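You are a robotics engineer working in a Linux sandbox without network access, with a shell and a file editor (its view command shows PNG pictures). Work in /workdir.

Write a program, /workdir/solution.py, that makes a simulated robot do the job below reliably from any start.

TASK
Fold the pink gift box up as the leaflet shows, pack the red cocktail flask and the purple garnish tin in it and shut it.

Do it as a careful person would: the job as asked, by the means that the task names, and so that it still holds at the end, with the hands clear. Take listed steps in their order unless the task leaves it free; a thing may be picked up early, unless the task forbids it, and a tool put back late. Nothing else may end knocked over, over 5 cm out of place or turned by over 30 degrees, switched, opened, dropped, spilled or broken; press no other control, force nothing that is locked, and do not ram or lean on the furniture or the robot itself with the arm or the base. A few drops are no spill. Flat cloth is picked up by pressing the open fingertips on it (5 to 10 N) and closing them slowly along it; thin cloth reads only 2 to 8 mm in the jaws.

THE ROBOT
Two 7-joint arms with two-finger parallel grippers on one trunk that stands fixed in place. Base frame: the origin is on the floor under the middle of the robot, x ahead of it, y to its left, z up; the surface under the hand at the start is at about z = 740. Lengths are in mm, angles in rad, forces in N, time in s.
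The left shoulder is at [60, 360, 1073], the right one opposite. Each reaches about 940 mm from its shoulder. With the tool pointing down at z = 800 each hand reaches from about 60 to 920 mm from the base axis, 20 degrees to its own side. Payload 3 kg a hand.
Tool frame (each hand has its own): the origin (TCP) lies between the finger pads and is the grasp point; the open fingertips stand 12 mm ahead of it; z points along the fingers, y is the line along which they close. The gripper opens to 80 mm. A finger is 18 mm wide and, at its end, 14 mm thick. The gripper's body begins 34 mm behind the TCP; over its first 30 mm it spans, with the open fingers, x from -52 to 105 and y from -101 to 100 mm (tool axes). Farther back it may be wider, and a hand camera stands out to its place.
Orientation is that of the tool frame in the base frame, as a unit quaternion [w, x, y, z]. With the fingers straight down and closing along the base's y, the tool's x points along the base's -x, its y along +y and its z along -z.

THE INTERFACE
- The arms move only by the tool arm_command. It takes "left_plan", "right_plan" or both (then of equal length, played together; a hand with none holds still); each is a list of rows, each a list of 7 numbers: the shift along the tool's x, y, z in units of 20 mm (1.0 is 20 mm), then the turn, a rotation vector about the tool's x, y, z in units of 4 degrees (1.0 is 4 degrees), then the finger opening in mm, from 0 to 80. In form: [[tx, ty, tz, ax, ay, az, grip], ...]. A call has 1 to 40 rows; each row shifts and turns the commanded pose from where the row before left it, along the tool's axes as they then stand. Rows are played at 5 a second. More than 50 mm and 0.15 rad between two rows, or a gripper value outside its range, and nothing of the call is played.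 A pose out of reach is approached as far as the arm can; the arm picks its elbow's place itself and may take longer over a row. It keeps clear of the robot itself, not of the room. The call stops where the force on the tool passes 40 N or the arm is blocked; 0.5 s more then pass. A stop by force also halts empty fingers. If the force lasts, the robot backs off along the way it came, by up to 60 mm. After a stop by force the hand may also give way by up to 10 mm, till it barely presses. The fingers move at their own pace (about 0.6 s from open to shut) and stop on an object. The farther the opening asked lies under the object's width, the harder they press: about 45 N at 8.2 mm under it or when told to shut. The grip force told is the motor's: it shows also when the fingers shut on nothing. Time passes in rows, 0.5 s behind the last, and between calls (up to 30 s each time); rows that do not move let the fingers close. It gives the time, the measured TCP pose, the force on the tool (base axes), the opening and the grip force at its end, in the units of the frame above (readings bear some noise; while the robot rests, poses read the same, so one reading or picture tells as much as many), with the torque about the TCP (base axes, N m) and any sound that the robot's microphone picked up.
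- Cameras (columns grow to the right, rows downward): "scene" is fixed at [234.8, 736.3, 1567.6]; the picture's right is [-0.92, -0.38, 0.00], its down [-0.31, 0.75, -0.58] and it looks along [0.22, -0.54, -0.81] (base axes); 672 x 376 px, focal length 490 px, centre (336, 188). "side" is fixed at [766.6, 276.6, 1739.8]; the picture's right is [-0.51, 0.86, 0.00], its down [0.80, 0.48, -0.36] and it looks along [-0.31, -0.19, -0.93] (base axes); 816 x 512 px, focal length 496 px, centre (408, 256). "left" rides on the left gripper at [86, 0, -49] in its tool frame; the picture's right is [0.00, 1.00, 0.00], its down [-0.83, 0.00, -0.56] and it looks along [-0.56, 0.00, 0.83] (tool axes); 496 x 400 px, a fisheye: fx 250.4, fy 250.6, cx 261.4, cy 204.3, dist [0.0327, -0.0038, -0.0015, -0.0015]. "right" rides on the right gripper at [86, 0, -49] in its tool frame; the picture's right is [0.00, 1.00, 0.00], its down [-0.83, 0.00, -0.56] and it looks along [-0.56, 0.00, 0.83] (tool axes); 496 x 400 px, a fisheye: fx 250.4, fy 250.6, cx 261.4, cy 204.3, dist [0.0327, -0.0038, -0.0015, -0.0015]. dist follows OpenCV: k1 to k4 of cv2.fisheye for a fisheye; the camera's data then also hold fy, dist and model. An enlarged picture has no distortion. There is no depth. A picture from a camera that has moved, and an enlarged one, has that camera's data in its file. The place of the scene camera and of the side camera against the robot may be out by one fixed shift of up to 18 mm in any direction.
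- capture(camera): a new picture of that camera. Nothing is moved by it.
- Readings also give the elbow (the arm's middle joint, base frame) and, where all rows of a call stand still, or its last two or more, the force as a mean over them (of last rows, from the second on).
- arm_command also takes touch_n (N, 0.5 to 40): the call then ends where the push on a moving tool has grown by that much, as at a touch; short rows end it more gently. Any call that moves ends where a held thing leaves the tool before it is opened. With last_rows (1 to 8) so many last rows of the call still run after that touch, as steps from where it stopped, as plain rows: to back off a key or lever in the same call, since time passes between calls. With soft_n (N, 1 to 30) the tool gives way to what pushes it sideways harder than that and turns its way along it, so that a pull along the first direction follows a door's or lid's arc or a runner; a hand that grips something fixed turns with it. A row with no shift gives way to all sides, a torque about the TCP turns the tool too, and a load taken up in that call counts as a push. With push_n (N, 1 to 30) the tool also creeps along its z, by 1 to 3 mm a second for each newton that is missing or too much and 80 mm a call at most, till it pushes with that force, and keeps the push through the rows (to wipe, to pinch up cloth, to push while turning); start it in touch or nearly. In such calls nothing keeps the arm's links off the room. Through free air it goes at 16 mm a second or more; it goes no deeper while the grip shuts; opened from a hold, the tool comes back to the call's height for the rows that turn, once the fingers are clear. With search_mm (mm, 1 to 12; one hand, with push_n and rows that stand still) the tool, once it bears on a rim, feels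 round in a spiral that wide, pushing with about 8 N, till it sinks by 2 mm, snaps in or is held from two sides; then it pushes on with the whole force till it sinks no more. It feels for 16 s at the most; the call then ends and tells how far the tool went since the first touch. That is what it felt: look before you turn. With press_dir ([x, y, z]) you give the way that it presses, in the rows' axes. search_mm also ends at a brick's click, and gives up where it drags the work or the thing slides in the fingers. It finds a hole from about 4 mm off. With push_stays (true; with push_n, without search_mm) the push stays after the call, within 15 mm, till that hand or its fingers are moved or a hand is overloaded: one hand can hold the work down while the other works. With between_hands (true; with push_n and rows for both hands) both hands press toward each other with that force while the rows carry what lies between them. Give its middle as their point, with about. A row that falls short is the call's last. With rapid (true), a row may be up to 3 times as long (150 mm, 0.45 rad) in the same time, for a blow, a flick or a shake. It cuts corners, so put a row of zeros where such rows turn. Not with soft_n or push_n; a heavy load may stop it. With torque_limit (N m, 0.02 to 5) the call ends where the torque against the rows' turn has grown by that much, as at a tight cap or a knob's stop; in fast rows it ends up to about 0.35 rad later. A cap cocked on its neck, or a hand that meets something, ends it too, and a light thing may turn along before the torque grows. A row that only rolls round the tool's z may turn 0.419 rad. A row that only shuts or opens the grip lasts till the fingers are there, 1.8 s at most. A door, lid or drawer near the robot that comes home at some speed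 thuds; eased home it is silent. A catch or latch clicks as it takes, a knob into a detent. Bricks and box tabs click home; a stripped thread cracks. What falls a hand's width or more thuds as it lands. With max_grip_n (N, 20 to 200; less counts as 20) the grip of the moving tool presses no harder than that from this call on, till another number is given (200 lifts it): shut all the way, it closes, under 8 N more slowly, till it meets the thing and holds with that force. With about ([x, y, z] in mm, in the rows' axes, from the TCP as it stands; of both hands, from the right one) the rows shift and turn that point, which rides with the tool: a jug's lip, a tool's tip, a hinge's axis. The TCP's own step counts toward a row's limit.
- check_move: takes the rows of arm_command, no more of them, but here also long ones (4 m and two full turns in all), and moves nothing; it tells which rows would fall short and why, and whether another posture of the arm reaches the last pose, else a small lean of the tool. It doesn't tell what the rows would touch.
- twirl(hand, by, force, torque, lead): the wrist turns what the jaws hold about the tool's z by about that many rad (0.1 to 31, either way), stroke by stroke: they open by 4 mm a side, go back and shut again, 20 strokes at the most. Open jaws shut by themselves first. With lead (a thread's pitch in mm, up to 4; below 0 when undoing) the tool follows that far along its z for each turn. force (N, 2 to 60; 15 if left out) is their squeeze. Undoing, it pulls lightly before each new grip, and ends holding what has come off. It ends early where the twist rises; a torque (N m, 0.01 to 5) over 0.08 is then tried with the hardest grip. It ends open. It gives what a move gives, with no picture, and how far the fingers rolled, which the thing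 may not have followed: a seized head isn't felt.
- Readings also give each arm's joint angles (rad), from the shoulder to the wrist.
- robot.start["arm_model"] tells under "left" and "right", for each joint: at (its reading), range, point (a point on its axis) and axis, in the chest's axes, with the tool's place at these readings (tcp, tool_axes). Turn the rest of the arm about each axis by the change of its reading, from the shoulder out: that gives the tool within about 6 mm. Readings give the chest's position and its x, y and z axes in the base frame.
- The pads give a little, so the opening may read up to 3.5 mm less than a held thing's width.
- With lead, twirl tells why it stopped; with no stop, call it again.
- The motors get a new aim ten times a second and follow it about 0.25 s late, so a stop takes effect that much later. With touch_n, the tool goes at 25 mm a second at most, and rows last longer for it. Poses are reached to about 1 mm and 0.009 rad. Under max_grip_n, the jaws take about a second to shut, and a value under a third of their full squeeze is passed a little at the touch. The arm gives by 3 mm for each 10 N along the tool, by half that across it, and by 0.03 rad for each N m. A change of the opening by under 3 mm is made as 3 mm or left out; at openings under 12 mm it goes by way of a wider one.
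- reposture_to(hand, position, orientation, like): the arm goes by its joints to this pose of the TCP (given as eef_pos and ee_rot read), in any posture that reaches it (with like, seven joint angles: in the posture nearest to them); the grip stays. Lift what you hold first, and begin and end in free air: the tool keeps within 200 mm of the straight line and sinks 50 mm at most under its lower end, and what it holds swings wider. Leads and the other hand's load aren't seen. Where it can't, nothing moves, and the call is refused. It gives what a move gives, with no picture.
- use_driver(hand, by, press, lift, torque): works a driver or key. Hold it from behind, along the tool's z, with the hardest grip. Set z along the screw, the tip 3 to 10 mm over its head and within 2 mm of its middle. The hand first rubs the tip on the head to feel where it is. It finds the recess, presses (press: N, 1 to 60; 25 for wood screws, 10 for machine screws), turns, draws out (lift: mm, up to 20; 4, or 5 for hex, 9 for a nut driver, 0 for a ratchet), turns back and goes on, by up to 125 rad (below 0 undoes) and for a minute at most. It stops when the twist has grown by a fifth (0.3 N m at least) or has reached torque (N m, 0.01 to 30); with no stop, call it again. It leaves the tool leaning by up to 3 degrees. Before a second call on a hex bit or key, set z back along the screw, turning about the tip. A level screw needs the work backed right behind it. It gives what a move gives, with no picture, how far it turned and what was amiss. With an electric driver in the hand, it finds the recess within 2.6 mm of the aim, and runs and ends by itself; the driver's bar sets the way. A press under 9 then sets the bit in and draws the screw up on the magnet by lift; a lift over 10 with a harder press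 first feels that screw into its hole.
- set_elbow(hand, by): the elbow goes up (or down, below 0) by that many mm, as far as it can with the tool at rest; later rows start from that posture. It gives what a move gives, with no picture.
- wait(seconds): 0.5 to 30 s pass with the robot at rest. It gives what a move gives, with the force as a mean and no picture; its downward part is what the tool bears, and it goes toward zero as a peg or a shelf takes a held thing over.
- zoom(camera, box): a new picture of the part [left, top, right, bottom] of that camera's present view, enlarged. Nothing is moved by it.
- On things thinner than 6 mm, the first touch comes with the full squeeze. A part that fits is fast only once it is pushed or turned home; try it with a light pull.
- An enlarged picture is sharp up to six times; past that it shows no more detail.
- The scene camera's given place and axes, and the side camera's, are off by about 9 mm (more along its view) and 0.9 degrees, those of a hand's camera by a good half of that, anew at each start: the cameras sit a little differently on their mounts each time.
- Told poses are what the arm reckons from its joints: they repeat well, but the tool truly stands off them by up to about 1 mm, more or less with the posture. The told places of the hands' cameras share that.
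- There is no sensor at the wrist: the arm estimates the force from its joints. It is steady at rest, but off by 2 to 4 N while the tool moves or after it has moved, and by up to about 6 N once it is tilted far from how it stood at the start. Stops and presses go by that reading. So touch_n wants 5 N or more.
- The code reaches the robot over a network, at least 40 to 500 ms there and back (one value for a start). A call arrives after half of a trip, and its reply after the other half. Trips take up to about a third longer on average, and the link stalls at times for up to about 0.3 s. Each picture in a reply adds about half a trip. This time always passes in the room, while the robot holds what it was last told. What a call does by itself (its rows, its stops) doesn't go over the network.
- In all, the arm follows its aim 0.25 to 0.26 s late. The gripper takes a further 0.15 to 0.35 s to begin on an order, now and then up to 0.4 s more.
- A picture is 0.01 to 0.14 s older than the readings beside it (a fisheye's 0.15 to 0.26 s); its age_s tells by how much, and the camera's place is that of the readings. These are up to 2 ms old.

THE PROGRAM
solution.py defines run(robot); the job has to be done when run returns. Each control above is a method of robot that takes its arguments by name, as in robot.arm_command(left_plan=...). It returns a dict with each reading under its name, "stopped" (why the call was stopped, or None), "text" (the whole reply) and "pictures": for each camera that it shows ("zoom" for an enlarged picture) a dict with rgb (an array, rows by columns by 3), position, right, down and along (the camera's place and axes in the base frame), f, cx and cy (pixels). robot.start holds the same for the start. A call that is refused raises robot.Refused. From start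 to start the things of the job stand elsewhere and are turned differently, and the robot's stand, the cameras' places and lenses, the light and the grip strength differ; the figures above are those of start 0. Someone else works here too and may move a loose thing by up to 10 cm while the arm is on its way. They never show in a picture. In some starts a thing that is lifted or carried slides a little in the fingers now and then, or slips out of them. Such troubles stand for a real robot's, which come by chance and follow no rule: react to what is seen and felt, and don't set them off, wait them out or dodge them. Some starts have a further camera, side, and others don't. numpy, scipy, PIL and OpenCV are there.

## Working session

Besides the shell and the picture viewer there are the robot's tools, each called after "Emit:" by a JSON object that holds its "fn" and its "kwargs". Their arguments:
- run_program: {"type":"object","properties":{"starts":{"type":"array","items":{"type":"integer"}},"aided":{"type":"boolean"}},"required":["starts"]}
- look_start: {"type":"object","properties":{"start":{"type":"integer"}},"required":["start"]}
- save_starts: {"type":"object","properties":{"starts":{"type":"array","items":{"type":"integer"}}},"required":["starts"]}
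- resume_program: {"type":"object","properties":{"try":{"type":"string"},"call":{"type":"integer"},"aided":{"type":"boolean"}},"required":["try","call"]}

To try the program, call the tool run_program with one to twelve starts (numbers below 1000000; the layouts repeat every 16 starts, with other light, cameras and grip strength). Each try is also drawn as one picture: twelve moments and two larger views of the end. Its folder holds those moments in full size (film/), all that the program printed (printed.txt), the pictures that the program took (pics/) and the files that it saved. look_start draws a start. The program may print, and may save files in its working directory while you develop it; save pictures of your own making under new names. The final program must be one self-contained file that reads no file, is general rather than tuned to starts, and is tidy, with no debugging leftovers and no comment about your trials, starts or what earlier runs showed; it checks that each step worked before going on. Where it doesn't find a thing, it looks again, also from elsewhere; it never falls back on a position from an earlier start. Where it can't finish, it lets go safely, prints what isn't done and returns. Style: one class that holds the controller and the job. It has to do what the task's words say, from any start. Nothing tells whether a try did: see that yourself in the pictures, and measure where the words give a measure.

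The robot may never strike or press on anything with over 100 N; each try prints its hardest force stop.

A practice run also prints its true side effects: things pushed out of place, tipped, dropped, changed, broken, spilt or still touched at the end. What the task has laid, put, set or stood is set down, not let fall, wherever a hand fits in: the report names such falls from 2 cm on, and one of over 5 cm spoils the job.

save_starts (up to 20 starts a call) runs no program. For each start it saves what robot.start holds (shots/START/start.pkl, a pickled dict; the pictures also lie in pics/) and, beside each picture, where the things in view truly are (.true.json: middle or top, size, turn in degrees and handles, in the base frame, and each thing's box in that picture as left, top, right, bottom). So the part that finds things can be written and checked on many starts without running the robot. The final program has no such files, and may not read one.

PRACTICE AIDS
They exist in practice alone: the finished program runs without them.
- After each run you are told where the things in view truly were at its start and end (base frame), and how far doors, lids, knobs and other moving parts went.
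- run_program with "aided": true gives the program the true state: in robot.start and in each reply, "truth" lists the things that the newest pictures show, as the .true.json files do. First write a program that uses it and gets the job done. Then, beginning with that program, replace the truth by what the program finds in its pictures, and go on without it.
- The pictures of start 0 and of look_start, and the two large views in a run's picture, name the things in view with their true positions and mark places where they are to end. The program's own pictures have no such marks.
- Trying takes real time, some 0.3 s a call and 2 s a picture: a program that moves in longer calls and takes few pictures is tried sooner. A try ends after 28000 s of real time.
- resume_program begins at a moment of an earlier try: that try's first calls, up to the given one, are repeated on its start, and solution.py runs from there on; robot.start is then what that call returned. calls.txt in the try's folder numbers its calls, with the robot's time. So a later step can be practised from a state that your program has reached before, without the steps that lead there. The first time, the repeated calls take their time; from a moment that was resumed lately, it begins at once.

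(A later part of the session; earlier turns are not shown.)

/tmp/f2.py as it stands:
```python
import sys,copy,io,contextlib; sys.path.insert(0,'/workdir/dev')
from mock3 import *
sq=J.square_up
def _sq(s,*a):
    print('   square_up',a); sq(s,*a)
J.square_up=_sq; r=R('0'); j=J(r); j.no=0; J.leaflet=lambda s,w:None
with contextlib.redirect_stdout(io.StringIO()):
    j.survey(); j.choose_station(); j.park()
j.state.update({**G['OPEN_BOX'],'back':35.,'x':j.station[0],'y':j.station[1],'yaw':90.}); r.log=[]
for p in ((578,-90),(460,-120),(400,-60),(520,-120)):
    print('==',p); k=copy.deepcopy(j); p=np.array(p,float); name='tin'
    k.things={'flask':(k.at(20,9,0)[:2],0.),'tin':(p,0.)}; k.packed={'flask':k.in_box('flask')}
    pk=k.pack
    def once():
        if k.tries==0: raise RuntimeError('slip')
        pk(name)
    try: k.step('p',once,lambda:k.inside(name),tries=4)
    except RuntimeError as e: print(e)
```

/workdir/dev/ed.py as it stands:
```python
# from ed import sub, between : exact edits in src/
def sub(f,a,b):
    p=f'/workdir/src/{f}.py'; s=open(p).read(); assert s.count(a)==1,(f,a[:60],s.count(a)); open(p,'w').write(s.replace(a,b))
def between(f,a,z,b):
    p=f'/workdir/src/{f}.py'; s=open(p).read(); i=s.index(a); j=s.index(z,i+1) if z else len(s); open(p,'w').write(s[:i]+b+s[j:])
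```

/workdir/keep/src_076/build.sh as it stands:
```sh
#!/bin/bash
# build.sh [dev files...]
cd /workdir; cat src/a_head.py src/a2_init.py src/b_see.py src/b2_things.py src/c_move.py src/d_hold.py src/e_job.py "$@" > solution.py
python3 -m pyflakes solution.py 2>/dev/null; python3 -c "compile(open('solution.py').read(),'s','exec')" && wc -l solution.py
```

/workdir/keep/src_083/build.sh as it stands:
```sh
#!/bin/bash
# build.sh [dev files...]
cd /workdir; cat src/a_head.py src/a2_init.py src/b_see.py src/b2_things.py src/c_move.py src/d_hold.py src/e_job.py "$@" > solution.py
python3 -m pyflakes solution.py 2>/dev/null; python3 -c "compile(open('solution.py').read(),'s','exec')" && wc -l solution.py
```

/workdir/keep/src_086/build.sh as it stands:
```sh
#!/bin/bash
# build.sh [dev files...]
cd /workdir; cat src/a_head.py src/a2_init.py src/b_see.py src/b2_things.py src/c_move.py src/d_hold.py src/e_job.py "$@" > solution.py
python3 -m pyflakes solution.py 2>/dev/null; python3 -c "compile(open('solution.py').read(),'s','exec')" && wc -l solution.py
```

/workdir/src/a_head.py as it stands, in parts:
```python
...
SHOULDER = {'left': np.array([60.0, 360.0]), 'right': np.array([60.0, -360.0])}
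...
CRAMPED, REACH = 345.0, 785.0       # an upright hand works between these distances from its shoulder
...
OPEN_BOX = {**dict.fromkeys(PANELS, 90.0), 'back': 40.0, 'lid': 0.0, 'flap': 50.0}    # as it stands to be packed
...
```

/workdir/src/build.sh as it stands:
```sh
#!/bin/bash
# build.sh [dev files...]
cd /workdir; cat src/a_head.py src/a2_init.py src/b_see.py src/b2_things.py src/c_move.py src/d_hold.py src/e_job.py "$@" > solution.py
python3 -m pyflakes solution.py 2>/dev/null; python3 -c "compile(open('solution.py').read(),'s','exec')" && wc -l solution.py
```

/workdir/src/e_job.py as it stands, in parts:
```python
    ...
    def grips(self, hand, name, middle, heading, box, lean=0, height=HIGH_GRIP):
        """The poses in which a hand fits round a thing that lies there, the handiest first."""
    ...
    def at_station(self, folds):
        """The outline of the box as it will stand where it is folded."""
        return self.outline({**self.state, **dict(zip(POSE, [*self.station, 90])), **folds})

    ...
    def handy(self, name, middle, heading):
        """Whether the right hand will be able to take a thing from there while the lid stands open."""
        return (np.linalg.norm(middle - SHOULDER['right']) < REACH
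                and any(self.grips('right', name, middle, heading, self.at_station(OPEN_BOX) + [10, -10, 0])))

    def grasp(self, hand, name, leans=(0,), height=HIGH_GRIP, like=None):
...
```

```bash
cd /workdir/dev && cat > /tmp/e2.py <<'EOF'
import sys; sys.path.insert(0,'/workdir/dev')
from ed import *
sub('e_job','''        return (np.linalg.norm(middle - SHOULDER['right']) < REACH
                and any(self.grips('right', name, middle, heading, self.at_station(OPEN_BOX) + [10, -10, 0])))
''','''        folds = {} if self.state['flap'] > 30 else OPEN_BOX     # as measured, once the lid has been folded
        return (np.linalg.norm(middle - SHOULDER['right']) < REACH
                and any(self.grips('right', name, middle, heading, self.at_station(folds) + [10, -10, 0])))
''')
EOF
python3 /tmp/e2.py && cd .. && src/build.sh && (timeout 150 python3 dev/fallen.py tin 0 > /tmp/f1.txt 2>&1 &) ; cd /workdir; timeout 100 python3 /tmp/f2.py 2>&1 | cut -c1-160; timeout 80 python3 dev/fallen.py flask 3 20 2>&1; cat /tmp/f1.txt
```

```text
1827 solution.py
== (578, -90)
p: slip
   square_up (110,)
   haul tin right z 45 45 45 45 45 45 45 45 45 18 leaflet None from [-350. -127.] turn 0
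   put right tin [600. -90. 755.] 0 True True
   square_up ()
   haul tin right z 145 145 145 145 145 145 145 145 145 145 145 145 145 145 145 145 145 85 leaflet None from [-240. -149.] turn -210
== (460, -120)
p: slip
   square_up (110,)
   haul tin right z 45 45 45 45 45 45 45 45 45 18 leaflet None from [-380.   -9.] turn 0
   put right tin [ 460. -180.  755.] 0 True True
   square_up ()
   haul tin right z 145 145 145 145 145 145 145 145 145 145 145 145 145 145 145 145 145 145 145 145 145 145 145 145 145 85 leaflet None from [-330.   -9.] turn 
== (400, -60)
p: slip
   square_up (110,)
   haul tin right z 45 45 45 45 45 45 45 45 45 18 leaflet None from [-320.   51.] turn 0
   put right tin [ 420. -180.  755.] 0 True True
   square_up ()
   haul tin right z 145 145 145 145 145 145 145 145 145 145 145 145 145 145 145 145 145 145 145 145 145 145 145 145 145 85 leaflet None from [-330.   31.] turn 
== (520, -120)
p: slip
   square_up (110,)
   haul tin right z 45 45 45 45 45 45 45 45 45 18 leaflet None from [-380.  -69.] turn 0
   put right tin [ 540. -170.  755.] 0 True True
   square_up ()
   haul tin right z 145 145 145 145 145 145 145 145 145 145 145 145 145 145 145 145 145 145 145 145 145 145 145 145 145 85 leaflet None from [-320.  -89.] turn 
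    500 -60 p: the right hand finds no way
flask station [551.  180.3] edge 460 -225
       -120  -60    0   60  120  180  240  300  360  420
  500   190    X  190    #    #    #    #    R    R    0
tin station [451.  150.3] edge 360 -280
       -120  -60    0   60  120  180  240  300  360  420
  400   110  110  190    #    #    #    #    R -110  110
  460   110  110  190    #    #    #    #    R    R  110
```

```bash
cd /workdir && pkill -f fallen.py; src/build.sh && cp solution.py keep/solution_089.py && rm -rf keep/src_089 && cp -r src keep/src_089 && awk 'length>120' solution.py | wc -l
```

```text
1827 solution.py
0
```

Emit:
{"fn": "run_program", "kwargs": {"starts": [176,180,181,182,183,184,185,186,187,188,189,190]}}

```text
start 176: the program ran to its end; ended at 1030 s after 584 calls; force stops 0; side effects: none; picture: runs/089_start176/film.png
truly, at the start (base frame, mm): pink gift box middle [458.0, 306.0, 741.0], turned -176.0 degrees; red cocktail flask middle [666.0, -131.0, 749.0], turned -35.0 degrees; pink gift box inside top [458.0, 304.0, 743.0], turned -176.0 degrees; purple garnish tin middle [408.0, -93.0, 748.0], turned 162.0 degrees; pink gift box left front ear middle [553.0, 421.0, 741.0], turned to -0.0 degrees (shut 90.0, open 0.0); pink gift box front wall middle [450.0, 414.0, 741.0], turned to -0.0 degrees (shut 90.0, open 0.0); pink gift box wall top middle [448.0, 444.0, 741.0], turned to -0.0 degrees (shut 90.0, open 0.0); pink gift box inner wall middle [446.0, 473.0, 741.0], turned to -0.0 degrees (shut 90.0, open 0.0); pink gift box left side middle [561.0, 314.0, 741.0], turned to -0.0 degrees (shut 90.0, open 0.0); pink gift box right front ear middle [348.0, 406.0, 741.0], turned to -0.0 degrees (shut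 90.0, open 0.0); leaflet middle [780.0, 341.0, 873.0], turned -88.0 degrees; pink gift box lid flap middle [481.0, -3.0, 741.0], turned to 0.0 degrees (shut 90.0, open 0.0); pink gift box right side middle [355.0, 298.0, 741.0], turned to -0.0 degrees (shut 90.0, open 0.0); pink gift box left lid wing middle [567.0, 99.0, 741.0], turned to 0.0 degrees (shut 90.0, open 0.0); pink gift box left back ear middle [569.0, 206.0, 741.0], turned to 0.0 degrees (shut 90.0, open 0.0); pink gift box back wall middle [466.0, 198.0, 741.0], turned to -0.0 degrees (shut 90.0, open 0.0)
truly, at the end (base frame, mm): pink gift box middle [445.0, 169.0, 741.0], turned -177.0 degrees; red cocktail flask middle [442.0, 190.0, 752.0], turned -88.0 degrees; pink gift box inside top [445.0, 168.0, 743.0], turned -177.0 degrees; purple garnish tin middle [445.0, 129.0, 751.0], turned 74.0 degrees; pink gift box wall top middle [441.0, 248.0, 795.0], turned to 89.8 degrees (shut 90.0, open 0.0); pink gift box front wall middle [441.0, 251.0, 768.0], turned to 89.5 degrees (shut 90.0, open 0.0); pink gift box left front ear middle [489.0, 250.0, 768.0], turned to 89.6 degrees (shut 90.0, open 0.0); pink gift box lid flap middle [442.0, 239.0, 773.0], turned to 87.8 degrees (shut 90.0, open 0.0); pink gift box inner wall middle [441.0, 244.0, 768.0], turned to 89.5 degrees (shut 90.0, open 0.0); pink gift box back wall middle [450.0, 87.0, 768.0], turned to 87.8 degrees (shut 90.0, open 0.0); pink gift box right front ear middle [394.0, 245.0, 768.0], turned to 89.6 degrees (shut 90.0, open 0.0); pink gift box right back ear middle [403.0, 88.0, 768.0], turned to 89.5 degrees (shut 90.0, open 0.0); pink gift box left back ear middle [497.0, 94.0, 768.0], turned to 89.5 degrees (shut 90.0,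 open 0.0); blue almond dish middle [550.0, 765.0, 754.0], turned -90.0 degrees; pink gift box lid middle [446.0, 162.0, 795.0], turned to 91.9 degrees (shut 90.0, open 0.0); leaflet middle [780.0, 341.0, 873.0], turned -88.0 degrees
truly, parts that move: pink gift box left front ear turns from 90 (shut) to 0 (open) degrees: -0 at the start, -0 to 141.4 on the way, 89.6 at the end; pink gift box front wall turns from 90 (shut) to 0 (open) degrees: -0 at the start, -0.9 to 90.6 on the way, 89.5 at the end; pink gift box wall top turns from 90 (shut) to 0 (open) degrees: -0 at the start, -0.1 to 97.7 on the way, 89.8 at the end; pink gift box inner wall turns from 90 (shut) to 0 (open) degrees: -0 at the start, -0 to 107 on the way, 89.5 at the end; pink gift box left side turns from 90 (shut) to 0 (open) degrees: -0 at the start, -0 to 131.6 on the way, 89.3 at the end; pink gift box right front ear turns from 90 (shut) to 0 (open) degrees: -0 at the start, -0 to 141.2 on the way, 89.6 at the end; pink gift box lid flap turns from 90 (shut) to 0 (open) degrees: 0 at the start, 0 to 112.5 on the way, 87.8 at the end; pink gift box right side turns from 90 (shut) to 0 (open) degrees: -0 at the start, -0 to 126.6 on the way, 89.8 at the end
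The box is folded, packed and shut.

start 180: the program ran to its end; ended at 1120 s after 530 calls; force stops 0; side effects: none; picture: runs/089_start180/film.png
truly, at the start (base frame, mm): pink gift box middle [670.0, 89.0, 741.0], turned -160.0 degrees; red cocktail flask middle [585.0, -340.0, 749.0], turned -5.0 degrees; pink gift box inside top [671.0, 87.0, 743.0], turned -160.0 degrees; purple garnish tin middle [791.0, -290.0, 748.0], turned 150.0 degrees; pink gift box wall top middle [622.0, 218.0, 741.0], turned to -0.0 degrees (shut 90.0, open 0.0); pink gift box front wall middle [633.0, 190.0, 741.0], turned to -0.0 degrees (shut 90.0, open 0.0); pink gift box right front ear middle [536.0, 154.0, 741.0], turned to -0.0 degrees (shut 90.0, open 0.0); pink gift box inner wall middle [612.0, 246.0, 741.0], turned to -0.0 degrees (shut 90.0, open 0.0); pink gift box right side middle [574.0, 53.0, 741.0], turned to -0.0 degrees (shut 90.0, open 0.0); pink gift box left front ear middle [729.0, 226.0, 741.0], turned to -0.0 degrees (shut 90.0, open 0.0); pink gift box left side middle [767.0, 125.0, 741.0], turned to -0.0 degrees (shut 90.0, open 0.0); pink gift box right lid wing middle [659.0, -145.0, 741.0], turned to 0.0 degrees (shut 90.0, open 0.0); pink gift box right back ear middle [612.0, -48.0, 741.0], turned to 0.0 degrees (shut 90.0, open 0.0); pink gift box back wall middle [708.0, -13.0, 741.0], turned to -0.0 degrees (shut 90.0, open 0.0); pink gift box lid flap middle [779.0, -201.0, 741.0], turned to 0.0 degrees (shut 90.0, open 0.0); pink gift box left back ear middle [805.0, 24.0, 741.0], turned to 0.0 degrees (shut 90.0, open 0.0)
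truly, at the end (base frame, mm): pink gift box middle [598.0, 172.0, 741.0], turned -176.0 degrees; red cocktail flask middle [595.0, 190.0, 752.0], turned -86.0 degrees; pink gift box inside top [599.0, 170.0, 743.0], turned -176.0 degrees; purple garnish tin middle [601.0, 132.0, 751.0], turned 60.0 degrees; red oak chip tin middle [595.0, 620.0, 763.0], turned -90.0 degrees; pink gift box wall top middle [593.0, 250.0, 794.0], turned to 90.5 degrees (shut 90.0, open 0.0); oak smoker top middle [592.0, 713.0, 759.0], turned -90.0 degrees; pink gift box right front ear middle [545.0, 246.0, 768.0], turned to 89.6 degrees (shut 90.0, open 0.0); pink gift box right back ear middle [557.0, 90.0, 768.0], turned to 89.5 degrees (shut 90.0, open 0.0); pink gift box front wall middle [592.0, 253.0, 768.0], turned to 89.5 degrees (shut 90.0, open 0.0); blue almond dish middle [700.0, 615.0, 754.0], turned -90.0 degrees; pink gift box inner wall middle [593.0, 246.0, 768.0], turned to 88.7 degrees (shut 90.0, open 0.0); pink gift box lid flap middle [593.0, 242.0, 772.0], turned to 87.2 degrees (shut 90.0, open 0.0); pink gift box back wall middle [605.0, 89.0, 768.0], turned to 87.6 degrees (shut 90.0, open 0.0); pink gift box left front ear middle [640.0, 253.0, 768.0], turned to 89.6 degrees (shut 90.0, open 0.0); small whisky glass middle [700.0, 697.0, 780.0], turned -90.0 degrees
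truly, parts that move: pink gift box wall top turns from 90 (shut) to 0 (open) degrees: -0 at the start, -0.2 to 97 on the way, 90.5 at the end; pink gift box front wall turns from 90 (shut) to 0 (open) degrees: -0 at the start, -1.5 to 90.5 on the way, 89.5 at the end; pink gift box right front ear turns from 90 (shut) to 0 (open) degrees: -0 at the start, -0 to 138.5 on the way, 89.6 at the end; pink gift box inner wall turns from 90 (shut) to 0 (open) degrees: -0 at the start, -0.1 to 109.3 on the way, 88.7 at the end; pink gift box right side turns from 90 (shut) to 0 (open) degrees: -0 at the start, -0 to 126.5 on the way, 89.7 at the end; pink gift box left front ear turns from 90 (shut) to 0 (open) degrees: -0 at the start, -0 to 139.9 on the way, 89.6 at the end; pink gift box left side turns from 90 (shut) to 0 (open) degrees: -0 at the start, -0 to 133.4 on the way, 89.3 at the end; pink gift box right lid wing turns from 90 (shut) to 0 (open) degrees: 0 at the start, -0.2 to 153.6 on the way, 90.9 at the end
The box is folded, packed and shut.

start 181: the program ran to its end; ended at 968 s after 512 calls; force stops 0; side effects: none; picture: runs/089_start181/film.png
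truly, at the start (base frame, mm): pink gift box middle [588.0, 75.0, 741.0], turned 172.0 degrees; red cocktail flask middle [637.0, -339.0, 749.0], turned 161.0 degrees; pink gift box inside top [588.0, 73.0, 743.0], turned 172.0 degrees; purple garnish tin middle [532.0, -333.0, 748.0], turned -108.0 degrees; pink gift box right side middle [486.0, 90.0, 741.0], turned to -0.0 degrees (shut 90.0, open 0.0); pink gift box right back ear middle [471.0, -16.0, 741.0], turned to 0.0 degrees (shut 90.0, open 0.0); pink gift box lid flap middle [543.0, -231.0, 741.0], turned to 0.0 degrees (shut 90.0, open 0.0); pink gift box right front ear middle [502.0, 196.0, 741.0], turned to -0.0 degrees (shut 90.0, open 0.0); pink gift box back wall middle [573.0, -32.0, 741.0], turned to -0.0 degrees (shut 90.0, open 0.0); pink gift box right lid wing middle [466.0, -124.0, 741.0], turned to 0.0 degrees (shut 90.0, open 0.0); pink gift box lid middle [558.0, -134.0, 741.0], turned to 0.0 degrees (shut 90.0, open 0.0); pink gift box front wall middle [604.0, 182.0, 741.0], turned to -0.0 degrees (shut 90.0, open 0.0); pink gift box left lid wing middle [649.0, -151.0, 741.0], turned to 0.0 degrees (shut 90.0, open 0.0); pink gift box wall top middle [608.0, 212.0, 741.0], turned to -0.0 degrees (shut 90.0, open 0.0); pink gift box inner wall middle [613.0, 241.0, 741.0], turned to -0.0 degrees (shut 90.0, open 0.0); pink gift box left side middle [690.0, 60.0, 741.0], turned to -0.0 degrees (shut 90.0, open 0.0)
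truly, at the end (base frame, mm): pink gift box middle [559.0, 196.0, 741.0], turned 179.0 degrees; red cocktail flask middle [560.0, 218.0, 752.0], turned 88.0 degrees; pink gift box inside top [559.0, 194.0, 743.0], turned 179.0 degrees; purple garnish tin middle [559.0, 159.0, 751.0], turned 160.0 degrees; red oak chip tin middle [545.0, 620.0, 763.0], turned -90.0 degrees; pink gift box wall top middle [561.0, 274.0, 795.0], turned to 89.1 degrees (shut 90.0, open 0.0); pink gift box right front ear middle [513.0, 275.0, 768.0], turned to 89.6 degrees (shut 90.0, open 0.0); blue almond dish middle [650.0, 615.0, 754.0], turned -90.0 degrees; pink gift box front wall middle [561.0, 278.0, 768.0], turned to 89.5 degrees (shut 90.0, open 0.0); pink gift box lid flap middle [561.0, 266.0, 775.0], turned to 88.3 degrees (shut 90.0, open 0.0); pink gift box inner wall middle [561.0, 271.0, 768.0], turned to 90.1 degrees (shut 90.0, open 0.0); pink gift box left front ear middle [608.0, 273.0, 768.0], turned to 89.6 degrees (shut 90.0, open 0.0); small whisky glass middle [650.0, 697.0, 780.0], turned -90.0 degrees; pink gift box right back ear middle [510.0, 118.0, 768.0], turned to 89.5 degrees (shut 90.0, open 0.0); pink gift box right lid wing middle [488.0, 194.0, 775.0], turned to 92.2 degrees (shut 90.0, open 0.0); pink gift box right side middle [482.0, 198.0, 768.0], turned to 89.7 degrees (shut 90.0, open 0.0)
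truly, parts that move: pink gift box right side turns from 90 (shut) to 0 (open) degrees: -0 at the start, -0 to 126.5 on the way, 89.7 at the end; pink gift box right back ear turns from 90 (shut) to 0 (open) degrees: 0 at the start, 0 to 136.9 on the way, 89.5 at the end; pink gift box lid flap turns from 90 (shut) to 0 (open) degrees: 0 at the start, 0 to 115.7 on the way, 88.3 at the end; pink gift box right front ear turns from 90 (shut) to 0 (open) degrees: -0 at the start, -0 to 136.9 on the way, 89.6 at the end; pink gift box back wall turns from 90 (shut) to 0 (open) degrees: -0 at the start, -2.3 to 90.5 on the way, 87.7 at the end; pink gift box right lid wing turns from 90 (shut) to 0 (open) degrees: 0 at the start, -0.6 to 154.6 on the way, 92.2 at the end; pink gift box lid turns from 90 (shut) to 0 (open) degrees: 0 at the start, -1 to 91.3 on the way, 91.3 at the end; pink gift box front wall turns from 90 (shut) to 0 (open) degrees: -0 at the start, -1.8 to 90.5 on the way, 89.5 at the end
The box is folded, packed and shut.

start 182: the program ran to its end; ended at 1017 s after 637 calls; force stops 0; side effects: none; picture: runs/089_start182/film.png
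truly, at the start (base frame, mm): pink gift box middle [531.0, 234.0, 741.0], turned 163.0 degrees; red cocktail flask middle [584.0, -161.0, 749.0], turned 16.0 degrees; pink gift box inside top [531.0, 232.0, 743.0], turned 163.0 degrees; purple garnish tin middle [465.0, -154.0, 748.0], turned -42.0 degrees; pink gift box front wall middle [563.0, 337.0, 741.0], turned to -0.0 degrees (shut 90.0, open 0.0); pink gift box wall top middle [572.0, 366.0, 741.0], turned to -0.0 degrees (shut 90.0, open 0.0); pink gift box inner wall middle [581.0, 394.0, 741.0], turned to -0.0 degrees (shut 90.0, open 0.0); pink gift box left front ear middle [661.0, 306.0, 741.0], turned to -0.0 degrees (shut 90.0, open 0.0); pink gift box left side middle [630.0, 203.0, 741.0], turned to -0.0 degrees (shut 90.0, open 0.0); pink gift box right front ear middle [464.0, 367.0, 741.0], turned to -0.0 degrees (shut 90.0, open 0.0); pink gift box right side middle [433.0, 264.0, 741.0], turned to -0.0 degrees (shut 90.0, open 0.0); pink gift box left lid wing middle [556.0, 1.0, 741.0], turned to 0.0 degrees (shut 90.0, open 0.0); pink gift box back wall middle [499.0, 130.0, 741.0], turned to -0.0 degrees (shut 90.0, open 0.0); pink gift box left back ear middle [598.0, 100.0, 741.0], turned to 0.0 degrees (shut 90.0, open 0.0); pink gift box lid flap middle [440.0, -62.0, 741.0], turned to 0.0 degrees (shut 90.0, open 0.0); leaflet middle [841.0, 479.0, 873.0], turned -90.0 degrees
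truly, at the end (base frame, mm): pink gift box middle [501.0, 186.0, 741.0], turned 180.0 degrees; red cocktail flask middle [498.0, 207.0, 752.0], turned -90.0 degrees; pink gift box inside top [501.0, 184.0, 743.0], turned 180.0 degrees; purple garnish tin middle [499.0, 149.0, 751.0], turned -132.0 degrees; pink gift box wall top middle [501.0, 264.0, 794.0], turned to 91.2 degrees (shut 90.0, open 0.0); pink gift box right front ear middle [454.0, 264.0, 768.0], turned to 89.6 degrees (shut 90.0, open 0.0); pink gift box front wall middle [501.0, 268.0, 768.0], turned to 89.5 degrees (shut 90.0, open 0.0); pink gift box lid flap middle [501.0, 256.0, 776.0], turned to 88.3 degrees (shut 90.0, open 0.0); pink gift box inner wall middle [501.0, 261.0, 768.0], turned to 88.0 degrees (shut 90.0, open 0.0); pink gift box left front ear middle [548.0, 264.0, 768.0], turned to 89.6 degrees (shut 90.0, open 0.0); pink gift box right back ear middle [453.0, 107.0, 768.0], turned to 89.5 degrees (shut 90.0, open 0.0); pink gift box back wall middle [501.0, 103.0, 768.0], turned to 87.5 degrees (shut 90.0, open 0.0); pink gift box left back ear middle [548.0, 107.0, 768.0], turned to 89.4 degrees (shut 90.0, open 0.0); pink gift box lid middle [501.0, 179.0, 796.0], turned to 91.3 degrees (shut 90.0, open 0.0); pink gift box right lid wing middle [429.0, 182.0, 776.0], turned to 91.0 degrees (shut 90.0, open 0.0); pink gift box right side middle [424.0, 186.0, 768.0], turned to 90.2 degrees (shut 90.0, open 0.0)
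truly, parts that move: pink gift box front wall turns from 90 (shut) to 0 (open) degrees: -0 at the start, -1.3 to 90.6 on the way, 89.5 at the end; pink gift box wall top turns from 90 (shut) to 0 (open) degrees: -0 at the start, -0.1 to 96.7 on the way, 91.2 at the end; pink gift box inner wall turns from 90 (shut) to 0 (open) degrees: -0 at the start, -0 to 104 on the way, 88 at the end; pink gift box left front ear turns from 90 (shut) to 0 (open) degrees: -0 at the start, -0 to 139.4 on the way, 89.6 at the end; pink gift box left side turns from 90 (shut) to 0 (open) degrees: -0 at the start, -0 to 132.1 on the way, 89.3 at the end; pink gift box right front ear turns from 90 (shut) to 0 (open) degrees: -0 at the start, -0 to 136.5 on the way, 89.6 at the end; pink gift box right side turns from 90 (shut) to 0 (open) degrees: -0 at the start, -0 to 126.4 on the way, 90.2 at the end; pink gift box left lid wing turns from 90 (shut) to 0 (open) degrees: 0 at the start, 0 to 151.4 on the way, 90.4 at the end
The box is folded, packed and shut.

start 183: the program ran to its end; ended at 1110 s after 597 calls; force stops 0; side effects: none; picture: runs/089_start183/film.png
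truly, at the start (base frame, mm): pink gift box middle [638.0, 234.0, 741.0], turned 161.0 degrees; red cocktail flask middle [785.0, -68.0, 749.0], turned -30.0 degrees; pink gift box inside top [637.0, 232.0, 743.0], turned 161.0 degrees; purple garnish tin middle [594.0, -173.0, 748.0], turned -81.0 degrees; pink gift box left lid wing middle [657.0, 1.0, 741.0], turned to 0.0 degrees (shut 90.0, open 0.0); pink gift box lid flap middle [540.0, -60.0, 741.0], turned to 0.0 degrees (shut 90.0, open 0.0); pink gift box right front ear middle [575.0, 368.0, 741.0], turned to -0.0 degrees (shut 90.0, open 0.0); pink gift box right side middle [540.0, 266.0, 741.0], turned to -0.0 degrees (shut 90.0, open 0.0); pink gift box lid middle [571.0, 33.0, 741.0], turned to -0.0 degrees (shut 90.0, open 0.0); pink gift box front wall middle [672.0, 336.0, 741.0], turned to -0.0 degrees (shut 90.0, open 0.0); pink gift box wall top middle [682.0, 365.0, 741.0], turned to -0.0 degrees (shut 90.0, open 0.0); pink gift box right back ear middle [506.0, 164.0, 741.0], turned to 0.0 degrees (shut 90.0, open 0.0); pink gift box left back ear middle [702.0, 99.0, 741.0], turned to 0.0 degrees (shut 90.0, open 0.0); pink gift box inner wall middle [691.0, 393.0, 741.0], turned to -0.0 degrees (shut 90.0, open 0.0); pink gift box right lid wing middle [482.0, 60.0, 741.0], turned to 0.0 degrees (shut 90.0, open 0.0); pink gift box back wall middle [604.0, 131.0, 741.0], turned to -0.0 degrees (shut 90.0, open 0.0)
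truly, at the end (base frame, mm): pink gift box middle [589.0, 176.0, 741.0], turned -180.0 degrees; red cocktail flask middle [587.0, 196.0, 752.0], turned -90.0 degrees; pink gift box inside top [589.0, 174.0, 743.0], turned -180.0 degrees; purple garnish tin middle [589.0, 134.0, 751.0], turned -172.0 degrees; pink gift box wall top middle [589.0, 254.0, 795.0], turned to 90.3 degrees (shut 90.0, open 0.0); pink gift box front wall middle [589.0, 257.0, 768.0], turned to 89.5 degrees (shut 90.0, open 0.0); pink gift box right back ear middle [543.0, 97.0, 768.0], turned to 89.5 degrees (shut 90.0, open 0.0); pink gift box lid flap middle [589.0, 246.0, 774.0], turned to 87.9 degrees (shut 90.0, open 0.0); pink gift box inner wall middle [589.0, 250.0, 768.0], turned to 89.0 degrees (shut 90.0, open 0.0); pink gift box back wall middle [590.0, 93.0, 768.0], turned to 87.8 degrees (shut 90.0, open 0.0); pink gift box left front ear middle [636.0, 254.0, 768.0], turned to 89.6 degrees (shut 90.0, open 0.0); pink gift box right lid wing middle [518.0, 172.0, 775.0], turned to 90.9 degrees (shut 90.0, open 0.0); pink gift box left back ear middle [637.0, 97.0, 768.0], turned to 89.5 degrees (shut 90.0, open 0.0); pink gift box right side middle [513.0, 175.0, 768.0], turned to 89.8 degrees (shut 90.0, open 0.0); pink gift box lid middle [589.0, 169.0, 795.0], turned to 91.8 degrees (shut 90.0, open 0.0); red oak chip tin middle [595.0, 820.0, 763.0], turned -90.0 degrees
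truly, parts that move: pink gift box left lid wing turns from 90 (shut) to 0 (open) degrees: 0 at the start, 0 to 153.8 on the way, 91.9 at the end; pink gift box lid flap turns from 90 (shut) to 0 (open) degrees: 0 at the start, 0 to 111.7 on the way, 87.9 at the end; pink gift box right front ear turns from 90 (shut) to 0 (open) degrees: -0 at the start, -0 to 139.8 on the way, 89.6 at the end; pink gift box right side turns from 90 (shut) to 0 (open) degrees: -0 at the start, -0 to 126.9 on the way, 89.8 at the end; pink gift box lid turns from 90 (shut) to 0 (open) degrees: -0 at the start, -1 to 91.8 on the way, 91.8 at the end; pink gift box front wall turns from 90 (shut) to 0 (open) degrees: -0 at the start, -2.1 to 90.5 on the way, 89.5 at the end; pink gift box wall top turns from 90 (shut) to 0 (open) degrees: -0 at the start, -0.5 to 98.3 on the way, 90.3 at the end; pink gift box right back ear turns from 90 (shut) to 0 (open) degrees: 0 at the start, 0 to 137.5 on the way, 89.5 at the end
The box is folded, packed and shut.

start 184: the program ran to its end; ended at 1057 s after 627 calls; force stops 0; side effects: none; picture: runs/089_start184/film.png
truly, at the start (base frame, mm): pink gift box middle [571.0, 160.0, 741.0], turned -150.0 degrees; red cocktail flask middle [535.0, -191.0, 749.0], turned -138.0 degrees; pink gift box inside top [572.0, 158.0, 743.0], turned -150.0 degrees; purple garnish tin middle [853.0, -189.0, 748.0], turned 52.0 degrees; pink gift box right front ear middle [428.0, 201.0, 741.0], turned to -0.0 degrees (shut 90.0, open 0.0); pink gift box front wall middle [516.0, 253.0, 741.0], turned to -0.0 degrees (shut 90.0, open 0.0); pink gift box wall top middle [501.0, 279.0, 741.0], turned to -0.0 degrees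 (shut 90.0, open 0.0); pink gift box inner wall middle [486.0, 305.0, 741.0], turned to -0.0 degrees (shut 90.0, open 0.0); pink gift box right side middle [482.0, 108.0, 741.0], turned to -0.0 degrees (shut 90.0, open 0.0); pink gift box left front ear middle [606.0, 305.0, 741.0], turned to -0.0 degrees (shut 90.0, open 0.0); pink gift box left side middle [660.0, 212.0, 741.0], turned to -0.0 degrees (shut 90.0, open 0.0); pink gift box right lid wing middle [599.0, -72.0, 741.0], turned to 0.0 degrees (shut 90.0, open 0.0); pink gift box right back ear middle [536.0, 15.0, 741.0], turned to 0.0 degrees (shut 90.0, open 0.0); pink gift box back wall middle [625.0, 66.0, 741.0], turned to -0.0 degrees (shut 90.0, open 0.0); pink gift box lid flap middle [727.0, -107.0, 741.0], turned to 0.0 degrees (shut 90.0, open 0.0); pink gift box left back ear middle [714.0, 119.0, 741.0], turned to 0.0 degrees (shut 90.0, open 0.0)
truly, at the end (base frame, mm): pink gift box middle [497.0, 186.0, 741.0], turned -176.0 degrees; red cocktail flask middle [492.0, 207.0, 752.0], turned -86.0 degrees; pink gift box inside top [497.0, 184.0, 743.0], turned -176.0 degrees; purple garnish tin middle [498.0, 147.0, 751.0], turned -35.0 degrees; pink gift box wall top middle [492.0, 265.0, 794.0], turned to 91.5 degrees (shut 90.0, open 0.0); pink gift box front wall middle [491.0, 268.0, 768.0], turned to 89.5 degrees (shut 90.0, open 0.0); pink gift box right front ear middle [445.0, 261.0, 768.0], turned to 89.6 degrees (shut 90.0, open 0.0); pink gift box lid flap middle [492.0, 256.0, 774.0], turned to 87.7 degrees (shut 90.0, open 0.0); pink gift box inner wall middle [492.0, 261.0, 768.0], turned to 87.7 degrees (shut 90.0, open 0.0); pink gift box left front ear middle [539.0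, 268.0, 768.0], turned to 89.6 degrees (shut 90.0, open 0.0); pink gift box right back ear middle [456.0, 105.0, 768.0], turned to 89.5 degrees (shut 90.0, open 0.0); red oak chip tin middle [495.0, 770.0, 763.0], turned -90.0 degrees; pink gift box back wall middle [503.0, 104.0, 768.0], turned to 87.6 degrees (shut 90.0, open 0.0); pink gift box left back ear middle [550.0, 111.0, 768.0], turned to 89.4 degrees (shut 90.0, open 0.0); pink gift box lid middle [498.0, 179.0, 795.0], turned to 92.0 degrees (shut 90.0, open 0.0); blue almond dish middle [600.0, 765.0, 754.0], turned -90.0 degrees
truly, parts that move: pink gift box right front ear turns from 90 (shut) to 0 (open) degrees: -0 at the start, -0 to 137.6 on the way, 89.6 at the end; pink gift box front wall turns from 90 (shut) to 0 (open) degrees: -0 at the start, -1.4 to 90.5 on the way, 89.5 at the end; pink gift box wall top turns from 90 (shut) to 0 (open) degrees: -0 at the start, -0.2 to 97.3 on the way, 91.5 at the end; pink gift box inner wall turns from 90 (shut) to 0 (open) degrees: -0 at the start, -0.1 to 104.6 on the way, 87.7 at the end; pink gift box right side turns from 90 (shut) to 0 (open) degrees: -0 at the start, -0 to 126.4 on the way, 89.7 at the end; pink gift box left front ear turns from 90 (shut) to 0 (open) degrees: -0 at the start, -0 to 139.5 on the way, 89.6 at the end; pink gift box left side turns from 90 (shut) to 0 (open) degrees: -0 at the start, -0 to 132.2 on the way, 89.3 at the end; pink gift box right lid wing turns from 90 (shut) to 0 (open) degrees: 0 at the start, -0.2 to 153.9 on the way, 92 at the end
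The box is folded, packed and shut.

start 185: the program ran to its end; ended at 920 s after 521 calls; force stops 0; side effects: none; picture: runs/089_start185/film.png
truly, at the start (base frame, mm): pink gift box middle [596.0, 134.0, 741.0], turned 168.0 degrees; red cocktail flask middle [683.0, -238.0, 749.0], turned 111.0 degrees; pink gift box inside top [596.0, 132.0, 743.0], turned 168.0 degrees; purple garnish tin middle [574.0, -295.0, 748.0], turned -170.0 degrees; pink gift box front wall middle [619.0, 240.0, 741.0], turned to -0.0 degrees (shut 90.0, open 0.0); pink gift box wall top middle [625.0, 269.0, 741.0], turned to -0.0 degrees (shut 90.0, open 0.0); pink gift box right side middle [495.0, 156.0, 741.0], turned to -0.0 degrees (shut 90.0, open 0.0); pink gift box right front ear middle [518.0, 261.0, 741.0], turned to -0.0 degrees (shut 90.0, open 0.0); pink gift box inner wall middle [632.0, 298.0, 741.0], turned to -0.0 degrees (shut 90.0, open 0.0); pink gift box left side middle [697.0, 112.0, 741.0], turned to -0.0 degrees (shut 90.0, open 0.0); pink gift box left front ear middle [719.0, 217.0, 741.0], turned to -0.0 degrees (shut 90.0, open 0.0); pink gift box back wall middle [573.0, 28.0, 741.0], turned to -0.0 degrees (shut 90.0, open 0.0); pink gift box right back ear middle [472.0, 51.0, 741.0], turned to 0.0 degrees (shut 90.0, open 0.0); pink gift box left back ear middle [674.0, 7.0, 741.0], turned to 0.0 degrees (shut 90.0, open 0.0); pink gift box lid flap middle [530.0, -168.0, 741.0], turned to 0.0 degrees (shut 90.0, open 0.0); leaflet middle [880.0, 310.0, 873.0], turned -88.0 degrees
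truly, at the end (base frame, mm): pink gift box middle [555.0, 196.0, 741.0], turned -180.0 degrees; red cocktail flask middle [551.0, 216.0, 752.0], turned 90.0 degrees; pink gift box inside top [555.0, 195.0, 743.0], turned -180.0 degrees; purple garnish tin middle [554.0, 157.0, 751.0], turned 99.0 degrees; red oak chip tin middle [545.0, 670.0, 763.0], turned -90.0 degrees; pink gift box wall top middle [554.0, 275.0, 795.0], turned to 89.6 degrees (shut 90.0, open 0.0); pink gift box right front ear middle [507.0, 274.0, 768.0], turned to 89.6 degrees (shut 90.0, open 0.0); pink gift box front wall middle [554.0, 278.0, 768.0], turned to 89.5 degrees (shut 90.0, open 0.0); pink gift box lid flap middle [554.0, 267.0, 773.0], turned to 87.5 degrees (shut 90.0, open 0.0); pink gift box inner wall middle [554.0, 271.0, 768.0], turned to 89.6 degrees (shut 90.0, open 0.0); pink gift box left front ear middle [602.0, 275.0, 768.0], turned to 89.6 degrees (shut 90.0, open 0.0); blue almond dish middle [650.0, 665.0, 754.0], turned -90.0 degrees; pink gift box right back ear middle [508.0, 117.0, 768.0], turned to 89.5 degrees (shut 90.0, open 0.0); pink gift box right lid wing middle [483.0, 192.0, 774.0], turned to 90.8 degrees (shut 90.0, open 0.0); pink gift box back wall middle [555.0, 114.0, 768.0], turned to 87.6 degrees (shut 90.0, open 0.0); pink gift box right side middle [478.0, 196.0, 768.0], turned to 89.6 degrees (shut 90.0, open 0.0)
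truly, parts that move: pink gift box front wall turns from 90 (shut) to 0 (open) degrees: -0 at the start, -0.8 to 90.5 on the way, 89.5 at the end; pink gift box wall top turns from 90 (shut) to 0 (open) degrees: -0 at the start, -0.1 to 98 on the way, 89.6 at the end; pink gift box right side turns from 90 (shut) to 0 (open) degrees: -0 at the start, -0 to 126.6 on the way, 89.6 at the end; pink gift box right front ear turns from 90 (shut) to 0 (open) degrees: -0 at the start, -0 to 136 on the way, 89.6 at the end; pink gift box inner wall turns from 90 (shut) to 0 (open) degrees: -0 at the start, -0 to 102.4 on the way, 89.6 at the end; pink gift box left side turns from 90 (shut) to 0 (open) degrees: -0 at the start, -0 to 132.3 on the way, 89.3 at the end; pink gift box left front ear turns from 90 (shut) to 0 (open) degrees: -0 at the start, -0 to 140.3 on the way, 89.6 at the end; pink gift box back wall turns from 90 (shut) to 0 (open) degrees: -0 at the start, -2.2 to 90.5 on the way, 87.6 at the end
The box is folded, packed and shut.

start 186: the program ran to its end; ended at 963 s after 555 calls; force stops 0; side effects: none; picture: runs/089_start186/film.png
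truly, at the start (base frame, mm): pink gift box middle [651.0, 149.0, 741.0], turned -165.0 degrees; red cocktail flask middle [637.0, -246.0, 749.0], turned -106.0 degrees; pink gift box inside top [651.0, 147.0, 743.0], turned -165.0 degrees; purple garnish tin middle [806.0, -267.0, 748.0], turned 112.0 degrees; pink gift box lid flap middle [731.0, -150.0, 741.0], turned to 0.0 degrees (shut 90.0, open 0.0); pink gift box right front ear middle [524.0, 226.0, 741.0], turned to -0.0 degrees (shut 90.0, open 0.0); pink gift box right lid wing middle [617.0, -82.0, 741.0], turned to 0.0 degrees (shut 90.0, open 0.0); pink gift box right side middle [551.0, 122.0, 741.0], turned to -0.0 degrees (shut 90.0, open 0.0); pink gift box front wall middle [623.0, 253.0, 741.0], turned to -0.0 degrees (shut 90.0, open 0.0); pink gift box wall top middle [615.0, 282.0, 741.0], turned to -0.0 degrees (shut 90.0, open 0.0); pink gift box inner wall middle [607.0, 311.0, 741.0], turned to -0.0 degrees (shut 90.0, open 0.0); pink gift box lid middle [706.0, -55.0, 741.0], turned to 0.0 degrees (shut 90.0, open 0.0); pink gift box right back ear middle [579.0, 18.0, 741.0], turned to 0.0 degrees (shut 90.0, open 0.0); pink gift box left front ear middle [723.0, 279.0, 741.0], turned to -0.0 degrees (shut 90.0, open 0.0); pink gift box left lid wing middle [796.0, -34.0, 741.0], turned to 0.0 degrees (shut 90.0, open 0.0); pink gift box left side middle [751.0, 176.0, 741.0], turned to -0.0 degrees (shut 90.0, open 0.0)
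truly, at the end (base frame, mm): pink gift box middle [544.0, 203.0, 741.0], turned -175.0 degrees; red cocktail flask middle [537.0, 223.0, 752.0], turned -84.0 degrees; pink gift box inside top [544.0, 201.0, 743.0], turned -175.0 degrees; purple garnish tin middle [545.0, 165.0, 751.0], turned 28.0 degrees; pink gift box wall top middle [537.0, 281.0, 794.0], turned to 91.1 degrees (shut 90.0, open 0.0); pink gift box right front ear middle [490.0, 277.0, 768.0], turned to 89.6 degrees (shut 90.0, open 0.0); pink gift box front wall middle [537.0, 285.0, 768.0], turned to 89.5 degrees (shut 90.0, open 0.0); pink gift box lid flap middle [538.0, 273.0, 777.0], turned to 88.5 degrees (shut 90.0, open 0.0); pink gift box inner wall middle [537.0, 277.0, 768.0], turned to 88.1 degrees (shut 90.0, open 0.0); red oak chip tin middle [545.0, 720.0, 763.0], turned -90.0 degrees; pink gift box left front ear middle [584.0, 286.0, 768.0], turned to 89.6 degrees (shut 90.0, open 0.0); pink gift box lid middle [545.0, 196.0, 797.0], turned to 91.0 degrees (shut 90.0, open 0.0); pink gift box right back ear middle [504.0, 121.0, 768.0], turned to 89.5 degrees (shut 90.0, open 0.0); pink gift box right lid wing middle [473.0, 193.0, 776.0], turned to 89.7 degrees (shut 90.0, open 0.0); pink gift box right side middle [468.0, 196.0, 768.0], turned to 89.6 degrees (shut 90.0, open 0.0); blue almond dish middle [650.0, 715.0, 754.0], turned -90.0 degrees
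truly, parts that move: pink gift box lid flap turns from 90 (shut) to 0 (open) degrees: 0 at the start, 0 to 113.7 on the way, 88.5 at the end; pink gift box right front ear turns from 90 (shut) to 0 (open) degrees: -0 at the start, -0 to 137.8 on the way, 89.6 at the end; pink gift box right lid wing turns from 90 (shut) to 0 (open) degrees: 0 at the start, -0.1 to 150.3 on the way, 89.7 at the end; pink gift box right side turns from 90 (shut) to 0 (open) degrees: -0 at the start, -0 to 126.3 on the way, 89.6 at the end; pink gift box front wall turns from 90 (shut) to 0 (open) degrees: -0 at the start, -1.2 to 90.5 on the way, 89.5 at the end; pink gift box wall top turns from 90 (shut) to 0 (open) degrees: -0 at the start, -0.2 to 97.2 on the way, 91.1 at the end; pink gift box inner wall turns from 90 (shut) to 0 (open) degrees: -0 at the start, -0.1 to 106.6 on the way, 88.1 at the end; pink gift box lid turns from 90 (shut) to 0 (open) degrees: 0 at the start, -1.1 to 91 on the way, 91 at the end
The box is folded, packed and shut.

start 187: the program ran to its end; ended at 1110 s after 587 calls; force stops 0; side effects: none; picture: runs/089_start187/film.png
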